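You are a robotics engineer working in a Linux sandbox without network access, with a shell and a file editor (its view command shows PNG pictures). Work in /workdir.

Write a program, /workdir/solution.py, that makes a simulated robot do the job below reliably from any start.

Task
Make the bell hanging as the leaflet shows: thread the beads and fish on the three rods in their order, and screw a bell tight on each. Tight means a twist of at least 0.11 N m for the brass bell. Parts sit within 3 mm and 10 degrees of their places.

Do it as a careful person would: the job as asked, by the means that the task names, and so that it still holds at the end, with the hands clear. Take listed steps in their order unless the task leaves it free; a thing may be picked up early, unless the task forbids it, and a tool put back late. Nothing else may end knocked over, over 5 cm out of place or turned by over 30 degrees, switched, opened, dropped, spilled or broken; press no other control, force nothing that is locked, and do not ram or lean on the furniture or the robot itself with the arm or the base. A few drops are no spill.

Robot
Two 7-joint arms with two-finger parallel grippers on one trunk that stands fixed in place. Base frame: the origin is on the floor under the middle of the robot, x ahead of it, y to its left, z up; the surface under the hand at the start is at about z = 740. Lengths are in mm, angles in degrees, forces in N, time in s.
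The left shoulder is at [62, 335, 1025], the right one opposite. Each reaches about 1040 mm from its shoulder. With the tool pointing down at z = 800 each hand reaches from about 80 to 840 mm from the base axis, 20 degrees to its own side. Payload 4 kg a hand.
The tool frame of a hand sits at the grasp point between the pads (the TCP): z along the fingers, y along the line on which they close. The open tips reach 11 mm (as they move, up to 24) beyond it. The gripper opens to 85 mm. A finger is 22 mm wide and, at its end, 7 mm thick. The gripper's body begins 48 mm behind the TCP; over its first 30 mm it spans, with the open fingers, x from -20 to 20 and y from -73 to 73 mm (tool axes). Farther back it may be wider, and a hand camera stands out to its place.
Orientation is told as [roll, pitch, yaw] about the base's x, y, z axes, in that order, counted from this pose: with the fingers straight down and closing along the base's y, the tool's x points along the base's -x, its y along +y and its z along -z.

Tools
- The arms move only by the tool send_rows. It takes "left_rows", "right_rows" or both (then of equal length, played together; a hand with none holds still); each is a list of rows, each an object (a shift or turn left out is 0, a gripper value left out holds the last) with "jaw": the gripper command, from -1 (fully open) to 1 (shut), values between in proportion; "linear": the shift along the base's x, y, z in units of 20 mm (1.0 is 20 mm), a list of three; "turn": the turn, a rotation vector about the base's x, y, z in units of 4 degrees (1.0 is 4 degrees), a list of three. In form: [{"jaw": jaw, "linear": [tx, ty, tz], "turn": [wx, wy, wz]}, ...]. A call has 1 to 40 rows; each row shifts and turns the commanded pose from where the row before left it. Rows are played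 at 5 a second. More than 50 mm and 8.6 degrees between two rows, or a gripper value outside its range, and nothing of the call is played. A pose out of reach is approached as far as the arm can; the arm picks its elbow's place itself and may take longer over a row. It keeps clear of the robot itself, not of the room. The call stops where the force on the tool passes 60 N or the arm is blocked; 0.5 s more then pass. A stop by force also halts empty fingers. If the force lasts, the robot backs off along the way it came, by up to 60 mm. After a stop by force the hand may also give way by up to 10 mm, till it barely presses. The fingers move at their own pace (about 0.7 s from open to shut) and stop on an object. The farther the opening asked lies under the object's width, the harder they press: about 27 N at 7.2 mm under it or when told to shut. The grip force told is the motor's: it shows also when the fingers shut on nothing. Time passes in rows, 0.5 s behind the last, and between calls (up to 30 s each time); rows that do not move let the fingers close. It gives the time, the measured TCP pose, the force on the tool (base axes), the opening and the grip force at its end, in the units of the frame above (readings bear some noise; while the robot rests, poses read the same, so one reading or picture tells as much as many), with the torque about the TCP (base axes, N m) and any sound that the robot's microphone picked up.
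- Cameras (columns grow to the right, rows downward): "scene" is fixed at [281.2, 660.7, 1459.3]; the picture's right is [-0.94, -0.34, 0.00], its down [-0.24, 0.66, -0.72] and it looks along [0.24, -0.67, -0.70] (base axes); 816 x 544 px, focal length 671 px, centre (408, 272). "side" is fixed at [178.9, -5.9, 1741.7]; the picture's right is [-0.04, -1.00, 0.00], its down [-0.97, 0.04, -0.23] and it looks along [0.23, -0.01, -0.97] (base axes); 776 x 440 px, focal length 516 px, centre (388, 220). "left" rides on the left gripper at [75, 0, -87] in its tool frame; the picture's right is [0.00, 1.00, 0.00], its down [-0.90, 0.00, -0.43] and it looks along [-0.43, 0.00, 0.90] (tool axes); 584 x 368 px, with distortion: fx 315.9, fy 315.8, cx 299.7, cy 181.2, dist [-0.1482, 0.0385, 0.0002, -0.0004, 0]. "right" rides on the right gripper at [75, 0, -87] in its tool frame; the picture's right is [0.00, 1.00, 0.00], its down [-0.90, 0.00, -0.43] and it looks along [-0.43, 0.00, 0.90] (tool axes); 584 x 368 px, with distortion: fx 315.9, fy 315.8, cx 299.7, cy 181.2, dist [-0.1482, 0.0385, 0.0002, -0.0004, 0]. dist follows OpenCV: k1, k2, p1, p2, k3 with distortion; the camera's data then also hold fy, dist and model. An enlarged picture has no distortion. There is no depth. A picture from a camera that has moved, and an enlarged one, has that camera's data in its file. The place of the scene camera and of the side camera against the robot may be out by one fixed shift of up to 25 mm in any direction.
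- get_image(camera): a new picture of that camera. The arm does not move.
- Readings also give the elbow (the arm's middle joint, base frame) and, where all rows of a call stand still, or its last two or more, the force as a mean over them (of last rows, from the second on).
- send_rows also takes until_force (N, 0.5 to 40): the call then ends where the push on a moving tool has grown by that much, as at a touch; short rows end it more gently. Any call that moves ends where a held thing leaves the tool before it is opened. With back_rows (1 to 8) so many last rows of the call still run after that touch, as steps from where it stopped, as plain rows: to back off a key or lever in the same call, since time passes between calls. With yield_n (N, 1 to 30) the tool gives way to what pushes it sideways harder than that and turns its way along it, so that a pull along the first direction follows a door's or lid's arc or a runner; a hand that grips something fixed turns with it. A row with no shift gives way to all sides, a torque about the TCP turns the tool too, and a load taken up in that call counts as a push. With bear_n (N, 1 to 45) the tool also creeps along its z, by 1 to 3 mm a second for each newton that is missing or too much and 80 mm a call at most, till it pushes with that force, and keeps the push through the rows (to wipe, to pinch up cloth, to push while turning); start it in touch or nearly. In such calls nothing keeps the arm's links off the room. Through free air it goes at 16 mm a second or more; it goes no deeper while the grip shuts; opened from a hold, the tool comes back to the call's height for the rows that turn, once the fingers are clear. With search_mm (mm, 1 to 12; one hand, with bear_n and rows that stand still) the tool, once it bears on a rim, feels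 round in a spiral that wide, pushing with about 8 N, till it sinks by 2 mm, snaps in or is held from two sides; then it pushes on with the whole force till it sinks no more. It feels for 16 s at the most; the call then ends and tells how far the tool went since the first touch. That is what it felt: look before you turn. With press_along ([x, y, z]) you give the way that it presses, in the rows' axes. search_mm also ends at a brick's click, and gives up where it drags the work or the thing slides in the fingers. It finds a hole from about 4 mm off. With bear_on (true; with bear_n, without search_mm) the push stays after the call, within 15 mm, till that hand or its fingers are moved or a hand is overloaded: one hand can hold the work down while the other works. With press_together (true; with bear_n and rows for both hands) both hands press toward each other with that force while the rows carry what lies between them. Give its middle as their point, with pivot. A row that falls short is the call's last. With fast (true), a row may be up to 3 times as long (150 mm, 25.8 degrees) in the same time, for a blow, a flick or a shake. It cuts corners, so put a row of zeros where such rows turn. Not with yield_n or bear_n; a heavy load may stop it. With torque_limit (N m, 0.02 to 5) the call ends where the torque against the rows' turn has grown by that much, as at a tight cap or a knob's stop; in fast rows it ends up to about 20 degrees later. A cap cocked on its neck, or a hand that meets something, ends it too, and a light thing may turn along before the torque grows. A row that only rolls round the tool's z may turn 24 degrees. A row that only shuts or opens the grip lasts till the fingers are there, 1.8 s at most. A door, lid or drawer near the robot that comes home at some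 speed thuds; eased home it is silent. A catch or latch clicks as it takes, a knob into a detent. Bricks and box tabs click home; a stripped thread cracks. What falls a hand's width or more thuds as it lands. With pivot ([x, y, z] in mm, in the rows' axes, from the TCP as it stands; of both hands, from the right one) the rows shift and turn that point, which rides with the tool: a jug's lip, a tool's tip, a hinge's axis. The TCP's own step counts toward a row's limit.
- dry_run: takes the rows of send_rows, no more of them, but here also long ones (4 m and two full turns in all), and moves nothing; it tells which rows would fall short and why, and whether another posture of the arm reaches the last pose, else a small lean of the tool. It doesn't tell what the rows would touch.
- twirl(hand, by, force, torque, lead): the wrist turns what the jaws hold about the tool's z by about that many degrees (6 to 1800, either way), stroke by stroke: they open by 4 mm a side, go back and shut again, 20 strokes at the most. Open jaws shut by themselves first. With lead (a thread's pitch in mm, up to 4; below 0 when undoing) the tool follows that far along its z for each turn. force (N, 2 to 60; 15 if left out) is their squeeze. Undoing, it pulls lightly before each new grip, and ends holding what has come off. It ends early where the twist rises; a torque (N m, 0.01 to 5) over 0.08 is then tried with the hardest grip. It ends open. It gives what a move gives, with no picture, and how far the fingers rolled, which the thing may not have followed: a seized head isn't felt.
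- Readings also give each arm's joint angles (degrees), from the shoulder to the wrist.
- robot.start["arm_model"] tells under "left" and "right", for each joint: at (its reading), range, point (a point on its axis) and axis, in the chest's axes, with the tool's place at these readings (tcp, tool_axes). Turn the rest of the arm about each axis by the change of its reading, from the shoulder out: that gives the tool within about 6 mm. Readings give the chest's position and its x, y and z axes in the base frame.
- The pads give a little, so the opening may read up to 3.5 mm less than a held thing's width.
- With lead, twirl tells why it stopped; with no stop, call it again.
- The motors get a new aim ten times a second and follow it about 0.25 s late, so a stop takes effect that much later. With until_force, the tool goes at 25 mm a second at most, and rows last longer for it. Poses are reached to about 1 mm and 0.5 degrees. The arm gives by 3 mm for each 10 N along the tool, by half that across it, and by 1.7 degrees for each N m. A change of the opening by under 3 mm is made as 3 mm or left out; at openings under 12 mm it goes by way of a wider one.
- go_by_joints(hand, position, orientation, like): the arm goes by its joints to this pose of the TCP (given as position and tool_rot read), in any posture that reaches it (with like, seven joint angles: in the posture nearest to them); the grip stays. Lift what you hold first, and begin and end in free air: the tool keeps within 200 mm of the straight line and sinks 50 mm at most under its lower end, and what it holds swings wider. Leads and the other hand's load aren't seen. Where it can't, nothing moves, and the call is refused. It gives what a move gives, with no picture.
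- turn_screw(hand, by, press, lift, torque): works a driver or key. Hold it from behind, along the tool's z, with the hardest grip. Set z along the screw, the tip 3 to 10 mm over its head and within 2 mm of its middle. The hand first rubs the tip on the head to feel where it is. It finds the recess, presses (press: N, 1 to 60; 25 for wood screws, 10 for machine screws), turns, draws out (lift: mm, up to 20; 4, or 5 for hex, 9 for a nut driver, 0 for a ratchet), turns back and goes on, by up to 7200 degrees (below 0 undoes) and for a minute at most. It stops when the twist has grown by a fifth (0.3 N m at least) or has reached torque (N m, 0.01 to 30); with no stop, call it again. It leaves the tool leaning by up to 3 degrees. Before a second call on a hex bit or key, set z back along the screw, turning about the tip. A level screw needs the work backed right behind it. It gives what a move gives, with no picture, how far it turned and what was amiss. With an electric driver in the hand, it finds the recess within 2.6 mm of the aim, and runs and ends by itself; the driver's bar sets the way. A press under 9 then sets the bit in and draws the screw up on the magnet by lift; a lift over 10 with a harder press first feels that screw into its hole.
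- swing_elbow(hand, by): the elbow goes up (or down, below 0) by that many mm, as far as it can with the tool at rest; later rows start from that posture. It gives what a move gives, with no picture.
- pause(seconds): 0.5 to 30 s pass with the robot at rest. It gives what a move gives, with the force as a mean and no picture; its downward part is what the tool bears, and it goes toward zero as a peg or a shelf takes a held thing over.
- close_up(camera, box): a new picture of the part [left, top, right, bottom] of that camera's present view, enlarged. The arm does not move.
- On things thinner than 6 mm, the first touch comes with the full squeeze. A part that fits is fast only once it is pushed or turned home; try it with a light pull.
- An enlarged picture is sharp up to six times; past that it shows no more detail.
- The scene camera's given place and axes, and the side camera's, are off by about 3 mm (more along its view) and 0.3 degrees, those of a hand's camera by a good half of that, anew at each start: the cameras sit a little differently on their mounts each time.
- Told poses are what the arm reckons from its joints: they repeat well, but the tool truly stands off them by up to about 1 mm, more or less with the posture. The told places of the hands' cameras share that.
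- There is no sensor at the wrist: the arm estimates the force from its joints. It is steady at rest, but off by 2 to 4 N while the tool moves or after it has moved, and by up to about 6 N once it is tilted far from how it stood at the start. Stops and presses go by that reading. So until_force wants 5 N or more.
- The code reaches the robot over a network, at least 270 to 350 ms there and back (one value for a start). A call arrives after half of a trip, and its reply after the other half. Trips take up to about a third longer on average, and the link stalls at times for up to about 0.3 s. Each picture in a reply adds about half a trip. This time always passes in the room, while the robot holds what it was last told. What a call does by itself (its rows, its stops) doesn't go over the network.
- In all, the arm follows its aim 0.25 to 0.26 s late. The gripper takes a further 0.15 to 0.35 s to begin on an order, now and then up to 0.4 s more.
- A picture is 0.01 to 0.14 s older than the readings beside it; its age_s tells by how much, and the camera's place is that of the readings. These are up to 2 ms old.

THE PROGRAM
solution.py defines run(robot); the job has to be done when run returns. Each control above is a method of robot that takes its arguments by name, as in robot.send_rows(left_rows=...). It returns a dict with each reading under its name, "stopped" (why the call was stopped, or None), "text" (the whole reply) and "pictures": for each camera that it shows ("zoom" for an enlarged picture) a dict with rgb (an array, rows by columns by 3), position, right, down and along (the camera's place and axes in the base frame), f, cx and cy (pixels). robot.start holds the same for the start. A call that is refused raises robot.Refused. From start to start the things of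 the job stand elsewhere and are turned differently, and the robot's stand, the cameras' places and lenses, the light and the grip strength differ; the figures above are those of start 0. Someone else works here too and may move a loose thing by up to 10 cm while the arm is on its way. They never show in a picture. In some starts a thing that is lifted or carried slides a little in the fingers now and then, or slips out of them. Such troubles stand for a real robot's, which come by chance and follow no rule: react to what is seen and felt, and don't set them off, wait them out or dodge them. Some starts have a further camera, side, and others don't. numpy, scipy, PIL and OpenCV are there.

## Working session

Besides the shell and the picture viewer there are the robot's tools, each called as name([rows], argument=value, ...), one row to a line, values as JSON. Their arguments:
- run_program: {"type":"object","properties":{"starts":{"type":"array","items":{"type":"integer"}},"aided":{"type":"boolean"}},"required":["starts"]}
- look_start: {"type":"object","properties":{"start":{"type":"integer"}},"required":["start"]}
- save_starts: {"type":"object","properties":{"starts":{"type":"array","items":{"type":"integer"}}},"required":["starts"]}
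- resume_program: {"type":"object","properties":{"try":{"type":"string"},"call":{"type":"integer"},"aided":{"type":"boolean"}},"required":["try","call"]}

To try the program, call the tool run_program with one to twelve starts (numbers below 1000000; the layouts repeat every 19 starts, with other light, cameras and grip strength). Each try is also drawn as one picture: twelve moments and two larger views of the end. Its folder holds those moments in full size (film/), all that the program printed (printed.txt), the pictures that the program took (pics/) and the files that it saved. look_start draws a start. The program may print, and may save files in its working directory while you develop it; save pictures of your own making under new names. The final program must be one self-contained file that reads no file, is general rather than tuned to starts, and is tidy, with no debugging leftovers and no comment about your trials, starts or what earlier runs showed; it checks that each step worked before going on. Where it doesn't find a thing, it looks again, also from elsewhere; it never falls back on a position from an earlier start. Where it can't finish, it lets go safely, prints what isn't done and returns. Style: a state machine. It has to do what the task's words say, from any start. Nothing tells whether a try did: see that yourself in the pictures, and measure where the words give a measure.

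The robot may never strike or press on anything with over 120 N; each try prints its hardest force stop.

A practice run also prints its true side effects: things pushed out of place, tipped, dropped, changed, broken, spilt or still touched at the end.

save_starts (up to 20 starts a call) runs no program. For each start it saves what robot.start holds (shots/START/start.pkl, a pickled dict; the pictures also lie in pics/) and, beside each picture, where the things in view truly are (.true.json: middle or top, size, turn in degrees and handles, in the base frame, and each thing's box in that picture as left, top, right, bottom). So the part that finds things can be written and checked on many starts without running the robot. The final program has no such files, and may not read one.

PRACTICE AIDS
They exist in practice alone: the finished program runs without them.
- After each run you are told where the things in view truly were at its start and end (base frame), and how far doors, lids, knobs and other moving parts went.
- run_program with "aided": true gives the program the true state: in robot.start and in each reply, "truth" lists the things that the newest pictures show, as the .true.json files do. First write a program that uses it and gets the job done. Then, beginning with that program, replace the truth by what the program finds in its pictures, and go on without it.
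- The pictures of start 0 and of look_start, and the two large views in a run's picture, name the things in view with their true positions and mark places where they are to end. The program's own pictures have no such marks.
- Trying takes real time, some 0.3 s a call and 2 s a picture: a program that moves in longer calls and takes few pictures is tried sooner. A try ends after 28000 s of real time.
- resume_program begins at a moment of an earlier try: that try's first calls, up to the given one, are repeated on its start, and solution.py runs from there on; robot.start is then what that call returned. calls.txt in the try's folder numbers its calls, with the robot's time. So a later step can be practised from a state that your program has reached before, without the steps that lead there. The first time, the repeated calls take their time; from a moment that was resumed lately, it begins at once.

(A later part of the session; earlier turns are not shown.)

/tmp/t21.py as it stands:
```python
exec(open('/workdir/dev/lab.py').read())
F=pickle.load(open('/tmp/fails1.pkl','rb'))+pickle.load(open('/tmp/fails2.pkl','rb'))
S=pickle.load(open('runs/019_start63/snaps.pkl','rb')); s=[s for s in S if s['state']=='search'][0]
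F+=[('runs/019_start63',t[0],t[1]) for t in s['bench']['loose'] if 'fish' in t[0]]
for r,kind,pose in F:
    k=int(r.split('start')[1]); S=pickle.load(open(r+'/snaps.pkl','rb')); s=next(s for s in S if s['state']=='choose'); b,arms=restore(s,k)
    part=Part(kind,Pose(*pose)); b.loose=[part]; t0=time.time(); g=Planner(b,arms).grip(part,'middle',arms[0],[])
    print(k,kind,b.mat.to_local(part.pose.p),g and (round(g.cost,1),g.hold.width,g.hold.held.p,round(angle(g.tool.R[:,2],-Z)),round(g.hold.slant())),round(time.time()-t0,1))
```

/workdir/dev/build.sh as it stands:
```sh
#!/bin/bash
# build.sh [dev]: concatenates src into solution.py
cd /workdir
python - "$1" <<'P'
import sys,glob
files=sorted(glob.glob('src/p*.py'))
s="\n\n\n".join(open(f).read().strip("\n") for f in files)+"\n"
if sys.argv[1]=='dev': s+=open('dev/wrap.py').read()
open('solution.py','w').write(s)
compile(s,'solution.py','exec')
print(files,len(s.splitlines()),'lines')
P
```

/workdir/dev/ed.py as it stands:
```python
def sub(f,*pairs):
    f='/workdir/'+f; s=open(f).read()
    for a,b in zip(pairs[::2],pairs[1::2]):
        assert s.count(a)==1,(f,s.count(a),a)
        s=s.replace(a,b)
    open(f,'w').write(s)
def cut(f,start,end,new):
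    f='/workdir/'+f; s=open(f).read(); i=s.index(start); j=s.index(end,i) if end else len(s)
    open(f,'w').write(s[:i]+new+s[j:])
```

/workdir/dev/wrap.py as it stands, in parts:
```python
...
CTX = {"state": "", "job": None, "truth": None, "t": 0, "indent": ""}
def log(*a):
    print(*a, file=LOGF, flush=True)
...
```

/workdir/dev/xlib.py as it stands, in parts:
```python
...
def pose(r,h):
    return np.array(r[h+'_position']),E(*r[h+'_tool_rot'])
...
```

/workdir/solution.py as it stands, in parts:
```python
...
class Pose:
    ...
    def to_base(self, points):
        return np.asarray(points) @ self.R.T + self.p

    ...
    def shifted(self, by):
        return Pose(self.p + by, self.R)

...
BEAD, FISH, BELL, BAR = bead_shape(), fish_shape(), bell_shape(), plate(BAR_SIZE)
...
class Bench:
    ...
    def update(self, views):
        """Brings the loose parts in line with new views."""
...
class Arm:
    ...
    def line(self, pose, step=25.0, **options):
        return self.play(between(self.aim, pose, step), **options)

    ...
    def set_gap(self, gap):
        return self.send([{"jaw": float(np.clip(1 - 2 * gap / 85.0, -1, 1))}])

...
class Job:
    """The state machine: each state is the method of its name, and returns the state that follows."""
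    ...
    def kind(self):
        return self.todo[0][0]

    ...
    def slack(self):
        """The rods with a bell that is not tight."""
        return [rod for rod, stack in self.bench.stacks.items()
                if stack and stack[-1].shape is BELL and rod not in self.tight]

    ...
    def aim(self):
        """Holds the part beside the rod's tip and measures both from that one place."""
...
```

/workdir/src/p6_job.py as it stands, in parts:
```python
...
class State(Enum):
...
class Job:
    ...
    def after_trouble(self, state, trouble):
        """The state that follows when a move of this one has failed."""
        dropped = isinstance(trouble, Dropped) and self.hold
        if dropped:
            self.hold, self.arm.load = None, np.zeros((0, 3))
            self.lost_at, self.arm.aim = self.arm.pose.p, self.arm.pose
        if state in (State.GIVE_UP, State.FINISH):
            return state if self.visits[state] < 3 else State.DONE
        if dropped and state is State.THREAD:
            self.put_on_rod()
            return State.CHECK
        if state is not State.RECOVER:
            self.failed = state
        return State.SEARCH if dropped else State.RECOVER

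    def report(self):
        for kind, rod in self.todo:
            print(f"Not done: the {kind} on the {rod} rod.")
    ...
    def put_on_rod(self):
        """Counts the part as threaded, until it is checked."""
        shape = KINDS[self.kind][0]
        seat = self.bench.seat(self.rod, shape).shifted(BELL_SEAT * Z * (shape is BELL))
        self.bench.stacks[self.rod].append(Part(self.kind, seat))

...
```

```bash
cd /workdir && python - <<'P'
import sys; sys.path.insert(0,'dev')
from ed import *
sub('src/p6_job.py','''        if dropped and state is State.THREAD:
            self.put_on_rod()
            return State.CHECK
        if state is not State.RECOVER:
            self.failed = state
''','''        if state is not State.RECOVER:
            self.failed = state
        if dropped and self.failed is State.THREAD:
            self.put_on_rod()
            return State.CHECK
''')
P
sed -i 's/arms\[0\],\[\])/arms[0])/' /tmp/t20.py /tmp/t21.py; for d in runs/0{13,14,15,16,18,19,20}_*; do n=$(grep -c "EXC Dropped" $d/log.txt 2>/dev/null); echo -n "$(basename $d):$n "; done; echo; grep -h -B3 -A6 "EXC Dropped" runs/0{18,19}_*/log.txt | grep -v settle | cut -c1-200 | head -70
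```

```text
013_start39:0 013_start41:0 013_start43:0 013_start48:0 013_start50:0 013_start54:1 014_start54: 015_start54: 016_start54: 018_start48:1 018_start54:0 018_start58:0 018_start59:0 018_start61:0 018_start65:0 019_start63:0 019_start64:1 019_start66:0 019_start68:0 019_start70:0 019_start71:3 019_start77:0 019_start78:0 020_start82:0 020_start85:0 020_start88:0 020_start89:0 020_start91:0 020_start93:0 020_start94:0 020_start96:0 
    fit v68 orange fish [429.1 120.7 762.9] tilt 1 yaw 0 sh 0.93 moved [0.3 0.2 0.2] | true d=[1.1 0.7 0.9] yaw 0.0 tilt 180
AIM #289 t=528 
    stop send_rows #291 stopped in row 8 (left hand): the held thing left the tool; the commanded pose is now the measured one [481.1 158.2 888.8] [ 0.1  0.9 -1.4] {} 
    EXC Dropped 
SEARCH #291 t=532 ('orange fish', 'middle')
    loose 10 
    !! search -> CHOOSE
CHOOSE #298 t=544 ('orange fish', 'middle')
    orange fish [462.5 144.5 763.3] tilt 1 yaw -26 sh 0.73  -> left middle cost 1.9 lean 1 yaw 154 slant 0 w 14+11 cpu 0.2
LOOK #298 t=544 
--
    fit v51 orange fish [298.4 232.1 763. ] tilt 0 yaw 113 sh 0.96 moved [-0.1 -0.3  0.2] | true d=[0.4 0.1 1. ] yaw 113.0 tilt 0
AIM #223 t=414 
    stop send_rows #225 stopped in row 9 (left hand): the held thing left the tool; the commanded pose is now the measured one [340.2 187.  837.4]   [-0.3 -1.5  0.3] {} 
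    EXC Dropped 
SEARCH #225 t=418 ('orange fish', 'middle')
    loose 10 
    !! search -> CHOOSE
CHOOSE #232 t=430 ('orange fish', 'middle')
    orange fish [395.4 245.2 755.8] tilt 88 yaw 105 sh 0.78  -> left middle cost 31.8 lean 2 yaw 105 slant 90 w 29+7 cpu 0.8
LOOK #232 t=430 
--
    fit v44 green fish [590.   72.9 762.7] tilt 1 yaw -180 sh 0.92 moved [ 0.1 -0.1  0.2] | true d=[1.  0.9 0.7] yaw -180.0 tilt 0
AIM #185 t=323 
    stop send_rows #187 stopped in row 6 (right hand): the held thing left the tool; the commanded pose is now the measured one [573.   56.9 835.6]   [ 1.  -0.9  1.2] {} 
    EXC Dropped 
SEARCH #187 t=326 ('green fish', 'left')
    loose 11 
    !! search -> CHOOSE
CHOOSE #196 t=347 ('green fish', 'left')
    green fish [583.6  66.6 765.1] tilt 1 yaw -173 sh 0.61  -> left left cost 1.1 lean 1 yaw 7 slant 0 w 14+11 cpu 0.2
LOOK #196 t=347 
--
SET_DOWN #299 t=513 
    hold v71 gap 57.4 held [ 0.3 -5.8 19.9] d [ 0.3 -0.3 -0. ] dturn [-0.1  0.3 -0.5] slant 70 sh 0.83 | true d=[ 0.9  0.1 -0.2] yaw 11.0 tilt 90
    stop send_rows #302 stopped in row 11 (left hand): the held thing left the tool; the commanded pose is now the measured one [406.8 244.2 832. ]   [-0.1  0.8 -1.3] {} 
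    EXC Dropped 
SEARCH #302 t=519 ('green fish', 'right')
    loose 9 
    !! search -> CHOOSE
CHOOSE #311 t=537 ('green fish', 'right')
    green fish [425.1 263.  754.5] tilt 89 yaw -24 sh 0.73  -> left right cost 26.6 lean 5 yaw 66 slant 90 w 56+11 cpu 1.5
LOOK #311 t=537 
--
    fit v87 green fish [381.9 -84.9 762.8] tilt 1 yaw -4 sh 0.90 moved [-0.1  0.  -0. ] | true d=[0.9 0.1 0.8] yaw -4.0 tilt 180
AIM #371 t=638 
    stop send_rows #373 stopped in row 12 (left hand): the held thing left the tool; the commanded pose is now the measured one [463.  -86.2 898.8]   [-1.   0.3 -1.4] {} 
    EXC Dropped 
SEARCH #373 t=641 ('green fish', 'right')
    loose 9 
    !! search -> CHOOSE
CHOOSE #382 t=658 ('green fish', 'right')
    yellow bead [ 384.9 -169.6  756.1] tilt 1 yaw 0 sh 0.68  -> right None cost 9.2 lean 1 yaw -45 slant 0 w 21+11 cpu 2.4
LOOK #382 t=658 
```

```bash
cd /workdir && cat src/p3_find.py
```

```text
# ---------------------------------------------------------------- finding things

PAINT_HUES = {"red": (-12, 10), "orange": (11, 24), "gold": (23, 64), "green": (85, 165), "blue": (205, 240)}
LEAST_SATURATION = np.array([(20, 0.42), (26, 0.58), (38, 0.58), (48, 0.45), (56, 0.36), (85, 0.33),
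                             (165, 0.33), (205, 0.40)]).T     # by hue: highest where bare wood lies
KINDS = {"red bead": (BEAD, "red"), "yellow bead": (BEAD, "gold"), "white bead": (BEAD, "white"),
         "green fish": (FISH, "green"), "orange fish": (FISH, "orange"), "blue fish": (FISH, "blue"),
         "bell": (BELL, "gold")}
MAT_TINT = np.array([0.94, 1.0, 1.06])


def colour_maps(view, mat=None):
    """For each colour, how like it each pixel is: from -1 to 1, and 0 where the view is hidden.

    The mat, given by its corners, sets the white balance and the measure of what is dark.
    """
    rgb, dark = cv2.GaussianBlur(view.rgb, (0, 0), 0.8), 0.3
    on_mat = np.zeros_like(view.clear)
    if mat is not None:
        view.paint(on_mat, mat, 1)
    pixels = rgb[(on_mat & view.clear) > 0][::5]
    pixels = pixels[np.ptp(pixels, axis=1) < 0.3 * pixels.max(1)]
    if len(pixels) > 800:
        grey = np.median(pixels, axis=0) / MAT_TINT
        dark = grey.mean()
        rgb = rgb * np.clip(dark / grey, 0.85, 1.18).astype(np.float32)
    hue, saturation, value = cv2.split(cv2.cvtColor(rgb, cv2.COLOR_RGB2HSV))
    scale, maps = view.scale(view.on_level(view.centre, MAT_Z)), {}
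    vivid = (saturation - np.interp(hue, *LEAST_SATURATION)) / 0.08
    speck = cv2.getStructuringElement(cv2.MORPH_ELLIPSE, (2 * int(2 * scale) + 1,) * 2)
    for name, (first, last) in PAINT_HUES.items():
        in_range = ((last - first) / 2 - np.abs(wrap(hue - (first + last) / 2))) / 3
        maps[name] = cv2.morphologyEx(np.minimum(vivid, in_range).astype(np.float32), cv2.MORPH_CLOSE, speck)
    light, pale = (value / dark - 1.45) / 0.2, rgb.min(2)
    ground = cv2.morphologyEx(pale, cv2.MORPH_OPEN, np.ones((int(30 * scale),) * 2))
    maps["paper"] = np.minimum(light, (0.17 - saturation) / 0.04)
    maps["white"] = np.minimum(maps["paper"], ((pale - ground) / (ground + 0.1) - 0.2) / 0.1)
    maps["wood"] = np.minimum(light, np.maximum(saturation - 0.25, value - 0.9) / 0.05)
    maps["dark"] = np.minimum(-light, (0.3 - saturation) / 0.05)
    return {name: (np.clip(m, -1, 1) * view.clear).astype(np.float32) for name, m in maps.items()}


class Plan:
    """A map of the table from above: rows run along x, columns along y."""

    def __init__(self, low, high, cell):
        self.low, self.cell = np.array(low[:2], float), cell
        self.size = tuple(np.ceil((np.array(high[:2]) - self.low) / cell).astype(int))

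    def places(self, z):
        rows, columns = np.indices(self.size) * self.cell
        return np.dstack([rows + self.low[0], columns + self.low[1], np.full(self.size, z)])

    def index(self, points):
        cells = np.round((np.asarray(points)[..., :2] - self.low) / self.cell).astype(int)
        return tuple(np.moveaxis(np.clip(cells, 0, np.array(self.size) - 1), -1, 0))

    def footprint(self, points):
        mask = np.zeros(self.size, np.uint8)
        corners = (points[:, 1::-1] - self.low[::-1]) / self.cell
        cv2.fillConvexPoly(mask, cv2.convexHull(np.round(16 * corners).astype(np.int32)), 1, shift=4)
        return mask > 0

    def mosaic(self, views, maps, z):
        """The mean of the views' maps over the level z."""
        places, total, count = self.places(z), 0.0, 1e-6
        for view, likeness in zip(views, maps):
            uv = view.project(places)
            total, count = total + sample(likeness, uv) * view.shows(uv), count + view.shows(uv)
        return (total / count).astype(np.float32)

    def best_place(self, likeness, inner, outer, z, yaws):
        """Where the patch inner lies on the colour, with the rest of outer off it, and how well (to 1)."""
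        half = self.cell * np.ceil(np.linalg.norm(outer, axis=1).max() / self.cell)
        around = Plan([-half, -half], [half + self.cell] * 2, self.cell)
        best = (-np.inf, None)
        for yaw in yaws:
            R = turn(Z, yaw)
            inside = around.footprint(inner @ R.T)
            rim = around.footprint(outer @ R.T) & ~inside
            kernel = (inside / inside.sum() - rim / rim.sum()) / 2
            scores = cv2.filter2D(likeness, -1, kernel.astype(np.float32), borderType=cv2.BORDER_CONSTANT)
            _, score, _, (column, row) = cv2.minMaxLoc(scores)
            if score > best[0]:
                best = (score, Pose(np.r_[self.low + self.cell * np.array([row, column]), z], R))
        return best[1], best[0]


@dataclass(eq=False)
class Part:
    kind: str
    pose: Pose
    share: float = 0.0
    merit: float = 0.0
    views: int = 0
    failures: int = 0

    @property
    def shape(self):
        return KINDS[self.kind][0]

    @property
    def paint(self):
        return KINDS[self.kind][1]

    def points(self):
        return self.pose.to_base(self.shape.points)

    def tilt(self):
        return angle(self.pose.R[:, 2], Z)

    def fitted(self, views, doubt, **options):
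        """This part, moved onto its edges in the views."""
        pose, found = fit([self.shape], self.pose, views, doubt, **options)
        return replace(self, pose=pose, share=found.share(), merit=found.merit(), views=len(views))

    def overlaps(self, other):
        """Whether the two are sightings of the same thing."""
        apart = np.linalg.norm((self.pose.p - other.pose.p)[:2])
        return self.paint == other.paint and apart < (17 if self.shape is other.shape is BEAD else 24)

    def silhouette(self, view, grow=0.0):
        mask = np.zeros_like(view.clear)
        for piece in self.shape.pieces:
            view.paint(mask, self.pose.to_base(piece), 1, grow)
        return mask > 0

    def seen(self, view):
        """The share of it that lies in the open in this view."""
        return view.shows(view.project(self.points()[::7])).mean()

    def cover(self, view, maps):
        """The share of what shows of it that has its colour."""
        shown = self.silhouette(view) & (view.clear > 0)
        return (maps[self.paint][shown] > 0).sum() / max(shown.sum(), 1)

    def spill(self, view, maps):
        """The share of its near surroundings that has its colour too."""
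        around = self.silhouette(view, 6.0) & ~self.silhouette(view, 2.0) & (view.clear > 0)
        return (maps["paper" if self.paint == "white" else self.paint][around] > 0).sum() / max(around.sum(), 1)


def attitudes(shape):
    """The ways in which a part can lie, each with the pieces of it that show its colour then."""
    yaws = [turn(Z, yaw) for yaw in range(0, 360, 15)]
    if shape is FISH:
        turns = yaws + [R @ turn(X, 90) for R in yaws]
    elif shape is BELL:
        turns = [np.eye(3), turn(X, 180)] + [R @ turn(X, tilt) for R in yaws for tilt in (68, 88)]
    else:
        turns = [np.eye(3)] + [R @ turn(X, 90) for R in yaws[:12:2]]
    mouth_only = [(np.eye(3), shape.pieces[-1:])] if shape is BELL else []    # its wall mirrors the mat
    return [(R, shape.pieces) for R in turns] + mouth_only


def rest_height(shape, R):
    return -(shape.points @ R[2]).min()


def guesses(view, likeness, seed, kind, level):
    """The part in each attitude, laid over the colour near the pixel seed, with the area (mm2) it gains."""
    shape, half, shift = KINDS[kind][0], 40, 22
    scale = view.scale(view.on_level(seed, level + 12))
    steps = np.arange(-half - shift, half + shift + 1) * scale
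    patch = sample(likeness, seed + np.dstack(np.meshgrid(steps, steps)))
    found = []
    for R, pieces in attitudes(shape):
        z = level + rest_height(shape, R)
        pose = Pose(view.on_level(seed, z), R)
        mask = np.zeros((2 * half + 1,) * 2, np.float32)
        for piece in pieces:
            corners = (view.project(pose.to_base(piece)) - seed) / scale + half
            cv2.fillConvexPoly(mask, cv2.convexHull(np.round(corners).astype(np.int32)), 1.0)
        _, area, _, place = cv2.minMaxLoc(cv2.matchTemplate(patch, mask, cv2.TM_CCORR))
        middle = view.on_level(seed + (np.array(place) - shift) * scale, z)
        found.append((area, Part(kind, Pose(middle, R))))
    return found


def distinct(parts, count):
    """The first few of these parts that differ plainly in kind or attitude."""
    def unlike(a, b):
        axes = (0, 2) if a.shape is FISH else (2,)
        return a.kind != b.kind or any(angle(a.pose.R[:, k], b.pose.R[:, k]) > 25 for k in axes)

    kept = []
    for part in parts:
        if len(kept) < count and all(unlike(part, other) for other in kept):
            kept.append(part)
    return kept


def spot(view, maps, level_at):
    """For each loose part that shows in the view, the likeliest ways to read it, the best first."""
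    found = []
    scale = view.scale(view.on_level(view.centre, MAT_Z))
    for paint in dict.fromkeys(paint for _, paint in KINDS.values()):
        likeness = maps[paint].copy()
        seeds = cv2.GaussianBlur(likeness, (0, 0), 3.5 * scale)
        for _ in range(12):
            _, strength, _, seed = cv2.minMaxLoc(seeds)
            if strength < 0.15:
                break
            cv2.circle(seeds, seed, int(18 * scale), -1.0, -1)
            level = level_at(view.on_level(seed, MAT_Z + 10))
            options = sorted((guess for kind in KINDS if KINDS[kind][1] == paint
                              for guess in guesses(view, likeness, np.array(seed, float), kind, level)),
                             key=lambda guess: -guess[0])
            parts = [part for area, part in options if area > max(0.55 * options[0][0], 70)]
            parts = distinct([part for part in parts if part.tilt() < 1][:1] + parts, 5)
            parts = sorted((part.fitted([view], (5, 5, 2, 5, 5, 10), reach=4, spacing=2.0) for part in parts),
                           key=lambda part: -part.merit)
            if parts and parts[0].merit > 0:
                taken = parts[0].silhouette(view, 4.0)
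                likeness[taken], seeds[taken] = -1.0, -1.0
                if parts[0].seen(view) > 0.6 and parts[0].spill(view, maps) < 0.25:
                    found.append([part for part in parts if part.merit > 0.3 * parts[0].merit])
    return found


def turned_to_hole(bead, view):
    """The bead, turned so that its hole lies on the darkest spot that it shows."""
    scale, middle = view.scale(bead.pose.p), view.project(bead.pose.p)
    steps = np.arange(-14, 14.1, 0.5)
    offsets = np.dstack(np.meshgrid(steps, steps))
    light = sample(view.tones, middle + offsets * scale)[..., 0] + 0.05
    pit = cv2.GaussianBlur(light, (0, 0), 2.5) / cv2.GaussianBlur(light, (0, 0), 7.0)
    within = np.linalg.norm(offsets, axis=2) < 7.0
    across = offsets[within][pit[within].argmin()] / 7.5
    axis = view.camera.R[:, :2] @ across + np.sqrt(1 - across @ across) * unit(view.camera.p - bead.pose.p)
    return replace(bead, pose=Pose(bead.pose.p, turn(swing(Z, axis))))


def measure(readings, eyes, views):
    """The reading of a part that several views bear out best, placed by all of them together.

    eyes tells from where each reading was made, as its depth along that ray is in doubt.
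    """
    spacing = 1.0 if views[-1].scale(readings[0].pose.p) > 2.5 else 2.0
    doubt, rises = ((5, 5, 5, 12, 12, 10), (0, -5, 5, -10, 10)) if len(views) > 1 else ((5, 5, 1, 8, 8, 10), (0,))
    parts = []
    for part in readings:
        ray = part.pose.p - eyes[part]
        pose = max((part.pose.shifted(rise * ray / ray[2]) for rise in rises),
                   key=lambda pose: match([part.shape], pose, views, 1.5, 2.0).share())
        parts.append(Part(part.kind, pose).fitted(views, doubt, spacing=spacing))
    best = max(parts, key=lambda part: part.merit)
    if best.shape is BEAD:
        turned = turned_to_hole(best, views[-1]).fitted(views, doubt, reach=2, spacing=spacing)
        best = max(best, turned, key=lambda part: part.merit)
    return best
```

```bash
cd /workdir && cat > dev/hook_drop.py <<'P'

# ---- test hook: lets each part fall once near its rod; skips a step that fails
MOST_VISITS = 7
_aim = Job.aim
def _aim2(s):
    r = _aim(s); step = 14 - len(s.todo)
    if r is State.THREAD and not CTX.get(("done", step)) and (s.hold.shape is FISH or step % 2 == 0):
        CTX["done", step] = True
        rng = np.random.default_rng(step + int(s.bench.bar.p[0] + 7 * s.bench.bar.p[1] + 1e4))
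        s.arm.line(s.arm.aim.shifted(np.r_[rng.uniform(-15, 15, 2), 5]))
        try: s.arm.set_gap(s.hold.opening + 10)
        except Dropped: pass
        rep = s.robot.pause(seconds=1.5)
        log("    HOOK DROP at", s.arm.pose.to_base(s.hold.held.p) - s.bench.bar.p, "bar", s.bench.bar.p)
        raise Dropped
    return r
Job.aim = _aim2
_gu = Job.give_up
def _gu2(s):
    _gu(s)
    T = [(t["name"], t["centre"], t["yaw"], t["tilt"]) for t in CTX["truth"] or [] if t["name"].split()[-1] == s.kind.split()[-1]]
    log("    SKIPPED", s.todo[0], T); print("skipped", 14 - len(s.todo))
    s.tight |= set(s.slack())
    return State.NEXT
Job.give_up = _gu2
Job.twirl_bell = lambda s, rod, d, c: s.screwed.update({rod: 2000}) or True
P
sed -i 's/print(f"t={CTX\[.t.\]:.0f}", " ".join(ODD)\[:400\])/print(f"t={CTX[chr(116)]:.0f}", " ".join(ODD)[:300])/' dev/wrap.py
dev/build.sh dev && cat dev/hook_drop.py >> solution.py && python -c "compile(open('solution.py').read(),'s','exec')"
```

```text
['src/p0_head.py', 'src/p1_shapes.py', 'src/p2_vision.py', 'src/p3_find.py', 'src/p3b_bench.py', 'src/p4_arm.py', 'src/p5_plan.py', 'src/p6_job.py'] 2145 lines
```

run_program(starts=[101,97,98,99,100,102], aided=true)

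```text
start 101: the program ran to its end; ended at 2987 s after 1579 calls; force stops 0; side effects: bh bar tipped; picture: runs/024_start101/film.png
truly, at the start (base frame, mm): red barrel bead middle [305.0, -66.0, 756.0], turned -15.0 degrees; green fish middle [395.0, 355.0, 762.0], turned -180.0 degrees; yellow barrel bead middle [346.0, 123.0, 756.0], turned 82.0 degrees; yellow barrel bead middle [347.0, -26.0, 756.0], turned -20.0 degrees; orange fish middle [258.0, 299.0, 762.0], turned 83.0 degrees; white barrel bead middle [415.0, -59.0, 756.0], turned -70.0 degrees; blue fish middle [604.0, 343.0, 747.0], turned -52.0 degrees; red barrel bead middle [365.0, 221.0, 756.0], turned -88.0 degrees; red barrel bead middle [534.0, -67.0, 756.0], turned -136.0 degrees; green fish middle [292.0, 187.0, 762.0], turned 139.0 degrees; yellow barrel bead middle [377.0, 445.0, 756.0], turned 95.0 degrees; brass bell middle [400.0, -105.0, 768.0], turned 89.0 degrees; brass bell middle [326.0, -138.0, 768.0], turned -1.0 degrees; brass bell middle [260.0, -39.0, 768.0], turned 4.0 degrees; fish peg strip middle [415.0, 310.0, 763.0], turned -90.0 degrees; bell peg strip middle [415.0, -180.0, 757.0], turned -90.0 degrees
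truly, at the end (base frame, mm): red barrel bead middle [561.0, 111.0, 763.0], turned 79.0 degrees; green fish middle [521.0, 206.0, 772.0], turned -102.0 degrees; yellow barrel bead middle [471.0, 130.0, 779.0], turned 83.0 degrees; yellow barrel bead middle [450.0, 43.0, 779.0], turned 75.0 degrees; orange fish middle [359.0, 70.0, 755.0], turned -96.0 degrees; white barrel bead middle [498.0, 125.0, 773.0], turned -109.0 degrees; blue fish middle [520.0, 114.0, 767.0], turned -106.0 degrees; red barrel bead middle [503.0, 188.0, 756.0], turned -105.0 degrees; red barrel bead middle [496.0, 217.0, 776.0], turned -104.0 degrees; green fish middle [546.0, 174.0, 755.0], turned 35.0 degrees; yellow barrel bead middle [593.0, 184.0, 750.0], turned -162.0 degrees; brass bell middle [525.0, 27.0, 768.0], turned -101.0 degrees; brass bell middle [588.0, 105.0, 760.0], turned -107.0 degrees; brass bell middle [399.0, -64.0, 768.0], turned 99.0 degrees; fish peg strip middle [415.0, 310.0, 763.0], turned -90.0 degrees; bell peg strip middle [415.0, -180.0, 757.0], turned -90.0 degrees
skipped 2
skipped 4
skipped 5
skipped 6
skipped 11
skipped 12
skipped 13
t=2987 0:search>choose 2:search>choose 2:choose>search 2:search>choose 2:choose>search 2:search>choose 2:choose>search 2:search>choose 2:choose>search 2:search>choose 2:choose>search 2:search>choose 2:choose>search 2:search>choose 3:search>choose 4:search>choose 4:choose>search 4:search>choose 4:choose>sea
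skews [0, 0]

start 97: the program ran to its end; ended at 2771 s after 1606 calls; force stops 0; side effects: bh bar tipped; picture: runs/024_start97/film.png
truly, at the start (base frame, mm): red barrel bead middle [320.0, -71.0, 756.0], turned -118.0 degrees; green fish middle [283.0, 143.0, 762.0], turned -153.0 degrees; yellow barrel bead middle [531.0, 99.0, 756.0], turned 31.0 degrees; yellow barrel bead middle [372.0, -148.0, 756.0], turned 89.0 degrees; orange fish middle [349.0, 166.0, 762.0], turned -88.0 degrees; white barrel bead middle [330.0, -141.0, 756.0], turned -161.0 degrees; blue fish middle [344.0, 31.0, 762.0], turned -147.0 degrees; red barrel bead middle [530.0, 363.0, 756.0], turned -4.0 degrees; red barrel bead middle [264.0, 45.0, 756.0], turned -128.0 degrees; green fish middle [570.0, 221.0, 762.0], turned 169.0 degrees; yellow barrel bead middle [286.0, 345.0, 756.0], turned 152.0 degrees; brass bell middle [323.0, -219.0, 778.0], turned -109.0 degrees; brass bell middle [417.0, -194.0, 768.0], turned 149.0 degrees; brass bell middle [609.0, 87.0, 755.0], turned -113.0 degrees; hanging bar middle [450.0, 60.0, 825.0], turned -90.0 degrees; fish peg strip middle [415.0, 260.0, 763.0], turned -90.0 degrees
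truly, at the end (base frame, mm): red barrel bead middle [260.0, -1.0, 756.0], turned -24.0 degrees; green fish middle [376.0, 111.0, 755.0], turned -98.0 degrees; yellow barrel bead middle [375.0, 59.0, 787.0], turned -77.0 degrees; yellow barrel bead middle [340.0, 159.0, 757.0], turned 69.0 degrees; orange fish middle [355.0, 48.0, 780.0], turned 80.0 degrees; white barrel bead middle [332.0, 34.0, 785.0], turned -58.0 degrees; blue fish middle [313.0, 23.0, 779.0], turned -33.0 degrees; red barrel bead middle [328.0, 136.0, 784.0], turned -59.0 degrees; red barrel bead middle [418.0, -19.0, 789.0], turned -63.0 degrees; green fish middle [295.0, 116.0, 778.0], turned -58.0 degrees; yellow barrel bead middle [402.0, -29.0, 788.0], turned -72.0 degrees; brass bell middle [293.0, 6.0, 763.0], turned -121.0 degrees; brass bell middle [354.0, -57.0, 787.0], turned 121.0 degrees; brass bell middle [335.0, 64.0, 774.0], turned -31.0 degrees; fish peg strip middle [415.0, 260.0, 763.0], turned -90.0 degrees; bell peg strip middle [415.0, -230.0, 757.0], turned -90.0 degrees
skipped 5
skipped 6
skipped 10
skipped 11
skipped 12
skipped 13
t=2770 0:search>choose 2:search>choose 2:grasp>set_down 2:aim>set_down 2:aim>set_down 3:search>choose 4:search>choose 4:grasp>set_down 5:choose>search 5:search>choose 5:choose>search 5:search>choose 5:choose>search 5:search>choose 5:choose>search 5:search>choose 5:choose>search 5:search>choose 5:choose>sea
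skews [0, 0, -2]

start 98: the program ran to its end; ended at 2847 s after 1575 calls; force stops 0; side effects: none; picture: runs/024_start98/film.png
truly, at the start (base frame, mm): red barrel bead middle [301.0, -174.0, 756.0], turned 10.0 degrees; green fish middle [504.0, 282.0, 762.0], turned -124.0 degrees; yellow barrel bead middle [337.0, 36.0, 756.0], turned -72.0 degrees; yellow barrel bead middle [424.0, -182.0, 756.0], turned 28.0 degrees; orange fish middle [325.0, 376.0, 747.0], turned -20.0 degrees; white barrel bead middle [368.0, -134.0, 756.0], turned 103.0 degrees; blue fish middle [316.0, 190.0, 772.0], turned -164.0 degrees; red barrel bead middle [377.0, 388.0, 748.0], turned 156.0 degrees; red barrel bead middle [267.0, -215.0, 756.0], turned -109.0 degrees; green fish middle [535.0, -6.0, 762.0], turned -147.0 degrees; yellow barrel bead middle [554.0, 138.0, 756.0], turned 135.0 degrees; brass bell middle [335.0, -241.0, 768.0], turned -118.0 degrees; brass bell middle [425.0, -230.0, 764.0], turned -177.0 degrees; brass bell middle [343.0, -58.0, 768.0], turned -171.0 degrees; bell peg strip middle [415.0, -280.0, 757.0], turned -90.0 degrees; hanging bar middle [450.0, 10.0, 825.0], turned -90.0 degrees
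truly, at the end (base frame, mm): red barrel bead middle [400.0, -83.0, 785.0], turned -58.0 degrees; green fish middle [452.0, 83.0, 808.0], turned -108.0 degrees; yellow barrel bead middle [427.0, 3.0, 785.0], turned -64.0 degrees; yellow barrel bead middle [454.0, 89.0, 831.0], turned -24.0 degrees; orange fish middle [330.0, -8.0, 755.0], turned -124.0 degrees; white barrel bead middle [427.0, 3.0, 802.0], turned 85.0 degrees; blue fish middle [505.0, 71.0, 755.0], turned -77.0 degrees; red barrel bead middle [454.0, 89.0, 785.0], turned -101.0 degrees; red barrel bead middle [427.0, 3.0, 819.0], turned -170.0 degrees; green fish middle [377.0, 55.0, 762.0], turned -100.0 degrees; yellow barrel bead middle [413.0, 97.0, 759.0], turned 144.0 degrees; brass bell middle [427.0, 3.0, 909.0], turned -58.0 degrees; brass bell middle [481.0, -137.0, 768.0], turned -147.0 degrees; brass bell middle [453.0, 89.0, 863.0], turned 162.0 degrees; bell peg strip middle [415.0, -280.0, 757.0], turned -90.0 degrees; fish peg strip middle [415.0, 210.0, 763.0], turned -90.0 degrees
skipped 4
skipped 5
skipped 8
skipped 9
skipped 12
skipped 13
t=2847 0:search>choose 2:search>choose 3:search>choose 4:aim>set_down 4:search>choose 4:choose>search 4:search>choose 4:choose>search 4:search>choose 4:choose>search 4:search>choose 4:choose>search 4:search>choose 4:choose>search 4:search>choose 5:choose>search 5:search>choose 5:choose>search 5:search>choo
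skews [-2]

start 99: the program ran to its end; ended at 2694 s after 1541 calls; force stops 0; side effects: none; picture: runs/024_start99/film.png
truly, at the start (base frame, mm): red barrel bead middle [377.0, -160.0, 756.0], turned 115.0 degrees; green fish middle [474.0, 319.0, 747.0], turned -9.0 degrees; yellow barrel bead middle [543.0, 228.0, 756.0], turned 80.0 degrees; yellow barrel bead middle [445.0, -185.0, 756.0], turned 4.0 degrees; orange fish middle [426.0, 120.0, 769.0], turned -96.0 degrees; white barrel bead middle [371.0, -227.0, 756.0], turned 58.0 degrees; blue fish middle [350.0, -23.0, 762.0], turned 134.0 degrees; red barrel bead middle [301.0, 112.0, 756.0], turned 121.0 degrees; red barrel bead middle [624.0, -160.0, 756.0], turned -98.0 degrees; green fish middle [369.0, 77.0, 762.0], turned 3.0 degrees; yellow barrel bead middle [433.0, 243.0, 756.0], turned -114.0 degrees; brass bell middle [411.0, -311.0, 778.0], turned -91.0 degrees; brass bell middle [481.0, -305.0, 778.0], turned -156.0 degrees; brass bell middle [609.0, -372.0, 768.0], turned 106.0 degrees; hanging bar middle [500.0, -40.0, 825.0], turned -90.0 degrees; bell peg strip middle [465.0, -330.0, 757.0], turned -90.0 degrees
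truly, at the end (base frame, mm): red barrel bead middle [500.0, 36.0, 785.0], turned 99.0 degrees; green fish middle [500.0, 29.0, 808.0], turned -92.0 degrees; yellow barrel bead middle [500.0, 35.0, 831.0], turned -64.0 degrees; yellow barrel bead middle [500.0, -54.0, 785.0], turned -12.0 degrees; orange fish middle [500.0, -60.0, 808.0], turned -92.0 degrees; white barrel bead middle [500.0, -55.0, 831.0], turned 101.0 degrees; blue fish middle [500.0, -60.0, 854.0], turned -94.0 degrees; red barrel bead middle [500.0, -145.0, 785.0], turned 136.0 degrees; red barrel bead middle [411.0, -190.0, 758.0], turned -56.0 degrees; green fish middle [500.0, -151.0, 808.0], turned -93.0 degrees; yellow barrel bead middle [500.0, -145.0, 831.0], turned -66.0 degrees; brass bell middle [500.0, -55.0, 909.0], turned -137.0 degrees; brass bell middle [500.0, 35.0, 863.0], turned -162.0 degrees; brass bell middle [500.0, -145.0, 863.0], turned 97.0 degrees; bell peg strip middle [465.0, -330.0, 757.0], turned -90.0 degrees
skipped 10
skipped 11
skipped 12
skipped 13
t=2694 0:search>choose 2:choose>search 2:search>choose 2:search>choose 2:grasp>set_down 3:search>choose 3:aim>set_down 4:search>choose 4:aim>set_down 5:search>choose 5:aim>set_down 5:thread>aim 6:search>choose 8:search>choose 8:choose>search 8:search>choose 9:search>choose 9:aim>set_down 10:choose>search 1
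skews [-1, 0, -1, -3]

start 100: the program ran to its end; ended at 2265 s after 1323 calls; force stops 0; side effects: none; picture: runs/024_start100/film.png
truly, at the start (base frame, mm): red barrel bead middle [310.0, -100.0, 756.0], turned -29.0 degrees; green fish middle [467.0, 314.0, 762.0], turned -172.0 degrees; yellow barrel bead middle [297.0, 326.0, 756.0], turned 95.0 degrees; yellow barrel bead middle [435.0, -128.0, 756.0], turned 57.0 degrees; orange fish middle [481.0, 409.0, 760.0], turned 45.0 degrees; white barrel bead middle [335.0, -167.0, 756.0], turned -151.0 degrees; blue fish middle [262.0, 74.0, 762.0], turned 95.0 degrees; red barrel bead middle [354.0, 142.0, 756.0], turned -3.0 degrees; red barrel bead middle [560.0, 100.0, 756.0], turned -28.0 degrees; green fish middle [567.0, 152.0, 762.0], turned -149.0 degrees; yellow barrel bead middle [272.0, 203.0, 756.0], turned 50.0 degrees; brass bell middle [358.0, -221.0, 778.0], turned -108.0 degrees; brass bell middle [381.0, -65.0, 768.0], turned -122.0 degrees; brass bell middle [273.0, -257.0, 768.0], turned -4.0 degrees; hanging bar middle [450.0, 60.0, 825.0], turned -90.0 degrees; fish peg strip middle [415.0, 260.0, 763.0], turned -90.0 degrees
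truly, at the end (base frame, mm): red barrel bead middle [446.0, -75.0, 785.0], turned -90.0 degrees; green fish middle [458.0, 98.0, 808.0], turned -92.0 degrees; yellow barrel bead middle [458.0, 104.0, 831.0], turned 31.0 degrees; yellow barrel bead middle [451.0, 15.0, 785.0], turned 49.0 degrees; orange fish middle [339.0, 5.0, 755.0], turned -30.0 degrees; white barrel bead middle [451.0, 14.0, 802.0], turned 177.0 degrees; blue fish middle [451.0, 9.0, 825.0], turned -95.0 degrees; red barrel bead middle [476.0, 193.0, 758.0], turned -21.0 degrees; red barrel bead middle [458.0, 104.0, 785.0], turned -36.0 degrees; green fish middle [526.0, 285.0, 770.0], turned -112.0 degrees; yellow barrel bead middle [446.0, -75.0, 802.0], turned 102.0 degrees; brass bell middle [452.0, 15.0, 909.0], turned -39.0 degrees; brass bell middle [458.0, 105.0, 863.0], turned -119.0 degrees; brass bell middle [446.0, -75.0, 863.0], turned -3.0 degrees; fish peg strip middle [415.0, 260.0, 763.0], turned -90.0 degrees; bell peg strip middle [415.0, -230.0, 757.0], turned -90.0 degrees
skipped 4
skipped 5
skipped 10
skipped 12
skipped 13
t=2265 0:search>choose 2:search>choose 3:search>choose 4:search>choose 4:choose>search 4:search>choose 4:grasp>look 4:grasp>look 4:grasp>look 4:look>search 4:search>choose 4:choose>search 4:search>choose 4:choose>search 4:search>choose 4:choose>search 4:search>choose 4:aim>set_down 5:grasp>look 5:grasp>loo
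skews [-1, -1]

start 102: the program ran to its end; ended at 3183 s after 1784 calls; force stops 0; side effects: bh bead on the floor; picture: runs/024_start102/film.png
truly, at the start (base frame, mm): red barrel bead middle [368.0, -13.0, 756.0], turned -74.0 degrees; green fish middle [253.0, 76.0, 762.0], turned 173.0 degrees; yellow barrel bead middle [255.0, 329.0, 756.0], turned 147.0 degrees; yellow barrel bead middle [437.0, -68.0, 756.0], turned 71.0 degrees; orange fish middle [298.0, 232.0, 762.0], turned 113.0 degrees; white barrel bead middle [313.0, -15.0, 756.0], turned -100.0 degrees; blue fish middle [397.0, 348.0, 762.0], turned 175.0 degrees; red barrel bead middle [565.0, 420.0, 756.0], turned -158.0 degrees; red barrel bead middle [568.0, -218.0, 756.0], turned -118.0 degrees; green fish middle [465.0, 433.0, 762.0], turned -159.0 degrees; yellow barrel bead middle [318.0, 171.0, 756.0], turned -80.0 degrees; brass bell middle [394.0, -168.0, 778.0], turned -164.0 degrees; brass bell middle [304.0, -110.0, 768.0], turned -128.0 degrees; brass bell middle [241.0, -67.0, 760.0], turned -96.0 degrees; fish peg strip middle [415.0, 310.0, 763.0], turned -90.0 degrees; bell peg strip middle [415.0, -180.0, 757.0], turned -90.0 degrees
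truly, at the end (base frame, mm): 
skipped 5
skipped 8
skipped 9
skipped 12
skipped 13
t=3183 0:search>choose 2:search>choose 2:thread>aim 3:search>choose 4:search>choose 4:aim>set_down 5:choose>search 5:search>choose 5:choose>search 5:search>choose 5:choose>search 5:search>choose 5:choose>search 5:search>choose 5:choose>search 5:search>choose 5:choose>search 5:search>choose 5:choose>search 
skews [1, -1]
```

```bash
cd /workdir && for r in 101 97 98 99 100 102; do echo "== $r"; grep -E "HOOK DROP|SKIPPED|^NEXT" runs/024_start$r/log.txt | cut -c1-260 | sed -e "s/barrel //g; s/\.0//g" | awk '/^NEXT/{c++; next} {print c+0, $0}' ; done
```

```text
== 101
0     HOOK DROP at [35.4 86.4 96.3] bar [447.9 110.1 777. ]
2     HOOK DROP at [ 12.  -82.7  96.7] bar [449.4 110.8 777. ]
2     SKIPPED ('red bead', 'right') [('red bead', [462, 30, 785], 24, 0), ('yellow bead', [450, 110, 785], 83, 0), ('yellow bead', [347, -26, 756], -20, 0), ('white bead', [415, -59, 756], -70, 0), ('re
3     HOOK DROP at [ -0.7  54.  100.8] bar [448.6 111.1 777. ]
4     HOOK DROP at [ -5.4 -44.8 150. ] bar [449.8 111.2 777. ]
4     SKIPPED ('orange fish', 'middle') [('green fish', [450, 195, 817], -90, 2), ('orange fish', [446, 48, 791], -117, 0), ('blue fish', [604, 343, 747], -52, 90), ('green fish', [450, 159, 791], -89, 0)]
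5     SKIPPED ('green fish', 'right') [('green fish', [450, 195, 817], -90, 2), ('orange fish', [446, 48, 791], -117, 0), ('blue fish', [604, 343, 747], -52, 90), ('green fish', [450, 159, 791], -89, 0)]
6     HOOK DROP at [-22.6 117.4  96.1] bar [450.2 110.6 777. ]
6     SKIPPED ('yellow bead', 'left') [('red bead', [519, -43, 756], -142, 180), ('yellow bead', [451, 110, 785], 83, 0), ('yellow bead', [445, 226, 866], 33, 1), ('white bead', [415, -59, 756], -70, 0)
8     HOOK DROP at [-10.5 -82.5  96.1] bar [450.2 110.  777. ]
9     HOOK DROP at [ -3.5  58.1 149.1] bar [449.2 110.3 777. ]
10     HOOK DROP at [ 15.9 -34.8 142.3] bar [450.7 111.1 777. ]
11     SKIPPED ('bell', 'left') [('brass bell', [400, -105, 768], 89, 0), ('brass bell', [326, -138, 768], -1, 0), ('brass bell', [330, -60, 1085], -25, 4)]
12     HOOK DROP at [ 28.6 -99.2 108.8] bar [449.7 111.4 777. ]
12     SKIPPED ('bell', 'right') [('brass bell', [453, 17, 863], -23, 0), ('brass bell', [328, -60, 1085], -77, 5), ('brass bell', [534, 4, 768], 148, 180)]
13     SKIPPED ('bell', 'middle') [('brass bell', [525, 27, 768], -101, 99), ('brass bell', [588, 105, 760], -107, 99), ('brass bell', [487, 136, 925], 107, 0)]
== 97
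0     HOOK DROP at [ 25.  112.1  97.1] bar [449.5  60.  777. ]
2     HOOK DROP at [ 12.1 -66.   96.1] bar [449.8  60.  777. ]
3     HOOK DROP at [ -8.1  62.  103.3] bar [450.   60.9 777. ]
4     HOOK DROP at [ -7.2  45.8 148. ] bar [449.8  59.9 777. ]
5     SKIPPED ('green fish', 'right') [('green fish', [446, 107, 791], -93, 0), ('orange fish', [450, 54, 812], -92, 178), ('blue fish', [343, -56, 762], -150, 0), ('green fish', [451, 144, 817], -90, 2)]
6     HOOK DROP at [-9.3 97.6 97.2] bar [450.8  60.8 777. ]
6     SKIPPED ('yellow bead', 'left') [('red bead', [466, -13, 785], -107, 0), ('yellow bead', [450, 60, 785], -4, 0), ('yellow bead', [450, 150, 840], 11, 177), ('white bead', [330, -141, 756], -161, 0
8     HOOK DROP at [ 29.4 -72.7  96.8] bar [450.   59.9 777. ]
9     HOOK DROP at [  1.7  50.2 149.8] bar [449.9  59.7 777. ]
10     SKIPPED ('red bead', 'middle') [('red bead', [463, -12, 785], -102, 0), ('yellow bead', [451, 60, 785], -4, 0), ('yellow bead', [450, 150, 840], 11, 177), ('white bead', [450, 60, 831], -162, 1), 
11     SKIPPED ('bell', 'left') [('brass bell', [323, -219, 778], -109, 0), ('brass bell', [417, -194, 768], 149, 0), ('brass bell', [483, 150, 875], 131, 0)]
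12     HOOK DROP at [ 40.4 -80.7 108.1] bar [449.8  60.5 777. ]
12     SKIPPED ('bell', 'right') [('brass bell', [318, 13, 763], -43, 63), ('brass bell', [354, -70, 806], 88, 89), ('brass bell', [593, -157, 755], -60, 64)]
13     SKIPPED ('bell', 'middle') [('brass bell', [292, 6, 763], -121, 78), ('brass bell', [356, -61, 786], 122, 93), ('brass bell', [333, 59, 1084], 25, 15)]
== 98
0     HOOK DROP at [ 11.7 119.8  97.8] bar [450.    8.7 777. ]
2     HOOK DROP at [-22.2 -74.5  95.6] bar [449.9   9.4 777. ]
3     HOOK DROP at [-13.8  45.5 101.5] bar [450.    9.7 777. ]
4     HOOK DROP at [ -6.4 -35.  149.1] bar [450.5   9.  777. ]
4     SKIPPED ('orange fish', 'middle') [('green fish', [449, 94, 808], -90, 0), ('orange fish', [440, -36, 791], -82, 0), ('blue fish', [316, 190, 772], -164, 0), ('green fish', [434, 49, 791], -90, 0)]
5     SKIPPED ('green fish', 'right') [('green fish', [449, 94, 808], -90, 0), ('orange fish', [440, -36, 791], -82, 0), ('blue fish', [316, 190, 772], -164, 0), ('green fish', [434, 49, 791], -90, 0)]
6     HOOK DROP at [-32.   95.1  95.2] bar [450.5   9.  777. ]
8     SKIPPED ('yellow bead', 'right') [('red bead', [450, -81, 785], -41, 0), ('yellow bead', [450, 9, 785], -48, 0), ('yellow bead', [450, 99, 831], 13, 0), ('white bead', [451, 9, 802], 99, 0), ('red
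9     HOOK DROP at [ -4.4  54.8 147.7] bar [450.4   7.8 777. ]
9     SKIPPED ('blue fish', 'middle') [('green fish', [450, 94, 808], -91, 0), ('orange fish', [440, -36, 791], -82, 0), ('blue fish', [450, 42, 822], -92, 49), ('green fish', [434, 46, 792], -92, 4)]
10     HOOK DROP at [-15.   0. 142.] bar [450.4   8.7 777. ]
12     HOOK DROP at [ 24.5 -94.3 107.9] bar [450.4   8.9 777. ]
12     SKIPPED ('bell', 'right') [('brass bell', [419, -81, 895], 92, 54), ('brass bell', [387, -79, 864], -175, 8), ('brass bell', [439, 94, 871], 162, 8)]
13     SKIPPED ('bell', 'middle') [('brass bell', [427, 5, 909], -32, 0), ('brass bell', [457, 15, 925], -144, 0), ('brass bell', [453, 91, 863], 162, 0)]
== 99
0     HOOK DROP at [15.7 70.  97.6] bar [500.3 -40.3 777. ]
2     HOOK DROP at [  10.7 -104.4   97.8] bar [499.9 -40.4 777. ]
3     HOOK DROP at [  1.9  41.3 102.9] bar [500.6 -39.5 777. ]
4     HOOK DROP at [-10.1  60.4 148.6] bar [500.2 -40.  777. ]
5     HOOK DROP at [ -11.9 -123.8   98.3] bar [500.6 -39.8 777. ]
6     HOOK DROP at [-10.6 112.5  96.5] bar [500.1 -40.9 777. ]
8     HOOK DROP at [ 14.1 -58.   96.7] bar [499.6 -40.9 777. ]
9     HOOK DROP at [ 14.3 -29.7 146.3] bar [500.1 -40.9 777. ]
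10     SKIPPED ('red bead', 'middle') [('red bead', [500, 50, 785], 102, 0), ('yellow bead', [501, 49, 831], -9, 0), ('yellow bead', [500, -41, 785], -13, 0), ('white bead', [500, -41, 831], 77, 0), ('re
11     SKIPPED ('bell', 'left') [('brass bell', [411, -311, 778], -91, 0), ('brass bell', [501, 42, 863], -162, 0), ('brass bell', [609, -372, 768], 106, 0)]
12     HOOK DROP at [  31.3 -106.3  108.6] bar [500.5 -43.9 777. ]
12     SKIPPED ('bell', 'right') [('brass bell', [644, -199, 755], -127, 63), ('brass bell', [501, 41, 863], -162, 0), ('brass bell', [500, -139, 863], 97, 0)]
13     SKIPPED ('bell', 'middle') [('brass bell', [500, -55, 909], -137, 0), ('brass bell', [500, 35, 863], -162, 0), ('brass bell', [500, -145, 863], 97, 0)]
== 100
0     HOOK DROP at [32.6 84.1 96.3] bar [449.2  60.1 777. ]
2     HOOK DROP at [-14.6 -66.6  95.6] bar [450.2  59.7 777. ]
3     HOOK DROP at [  4.6 147.7 101.6] bar [449.3  59.6 777. ]
4     HOOK DROP at [ -5.   56.8 150.1] bar [449.7  59.7 777. ]
4     SKIPPED ('orange fish', 'middle') [('green fish', [455, 146, 808], -37, 0), ('orange fish', [389, 114, 777], 14, 81), ('blue fish', [262, 74, 762], 95, 0), ('green fish', [526, 285, 770], -112, 80)]
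5     SKIPPED ('green fish', 'right') [('green fish', [455, 146, 808], -37, 0), ('orange fish', [339, 5, 755], -30, 90), ('blue fish', [262, 74, 762], 95, 0), ('green fish', [526, 285, 770], -112, 80)]
6     HOOK DROP at [25.7 89.1 97. ] bar [449.3  60.  777. ]
8     HOOK DROP at [  34.2 -104.7   94.5] bar [448.8  58.6 777. ]
9     HOOK DROP at [ -2.1 -28.9 148.6] bar [449.9  58.2 777. ]
10     SKIPPED ('red bead', 'middle') [('red bead', [450, -31, 785], -87, 180), ('yellow bead', [450, 149, 831], 89, 0), ('yellow bead', [450, 60, 785], 53, 0), ('white bead', [450, 59, 802], -178, 0), (
12     HOOK DROP at [  43.5 -100.6  110.5] bar [450.   46.4 777. ]
12     SKIPPED ('bell', 'right') [('brass bell', [353, -103, 775], 67, 64), ('brass bell', [451, 138, 863], -116, 0), ('brass bell', [449, -42, 863], 2, 0)]
13     SKIPPED ('bell', 'middle') [('brass bell', [454, 60, 909], -38, 0), ('brass bell', [460, 150, 863], -119, 0), ('brass bell', [449, -30, 863], -1, 0)]
== 102
0     HOOK DROP at [ 32.4 101.1  95.3] bar [449.  110.4 777. ]
2     HOOK DROP at [ -16.  -112.    95.7] bar [450.4 111.  777. ]
3     HOOK DROP at [ -4.5  40.9 103.3] bar [450.1 111.2 777. ]
4     HOOK DROP at [ -8.7 -38.  148.7] bar [449.2 110.6 777. ]
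5     SKIPPED ('green fish', 'right') [('green fish', [458, 133, 791], -54, 0), ('orange fish', [450, 105, 816], -92, 177), ('blue fish', [397, 348, 762], 175, 0), ('green fish', [450, 195, 808], -89, 0)]
6     HOOK DROP at [-5.1 97.5 97. ] bar [450.4 111.7 777. ]
8     HOOK DROP at [ -8.7 -90.8  96.5] bar [449.8 111.5 777. ]
8     SKIPPED ('yellow bead', 'right') []
9     HOOK DROP at [ 13.1 -47.6 147.2] bar [449.6 111.4 777. ]
9     SKIPPED ('blue fish', 'middle') []
10     HOOK DROP at [  9.2   7.4 141.8] bar [449.  111.7 777. ]
12     HOOK DROP at [  38.6 -101.5   99.9] bar [451.1 121.8 777. ]
12     SKIPPED ('bell', 'right') []
13     SKIPPED ('bell', 'middle') []
```

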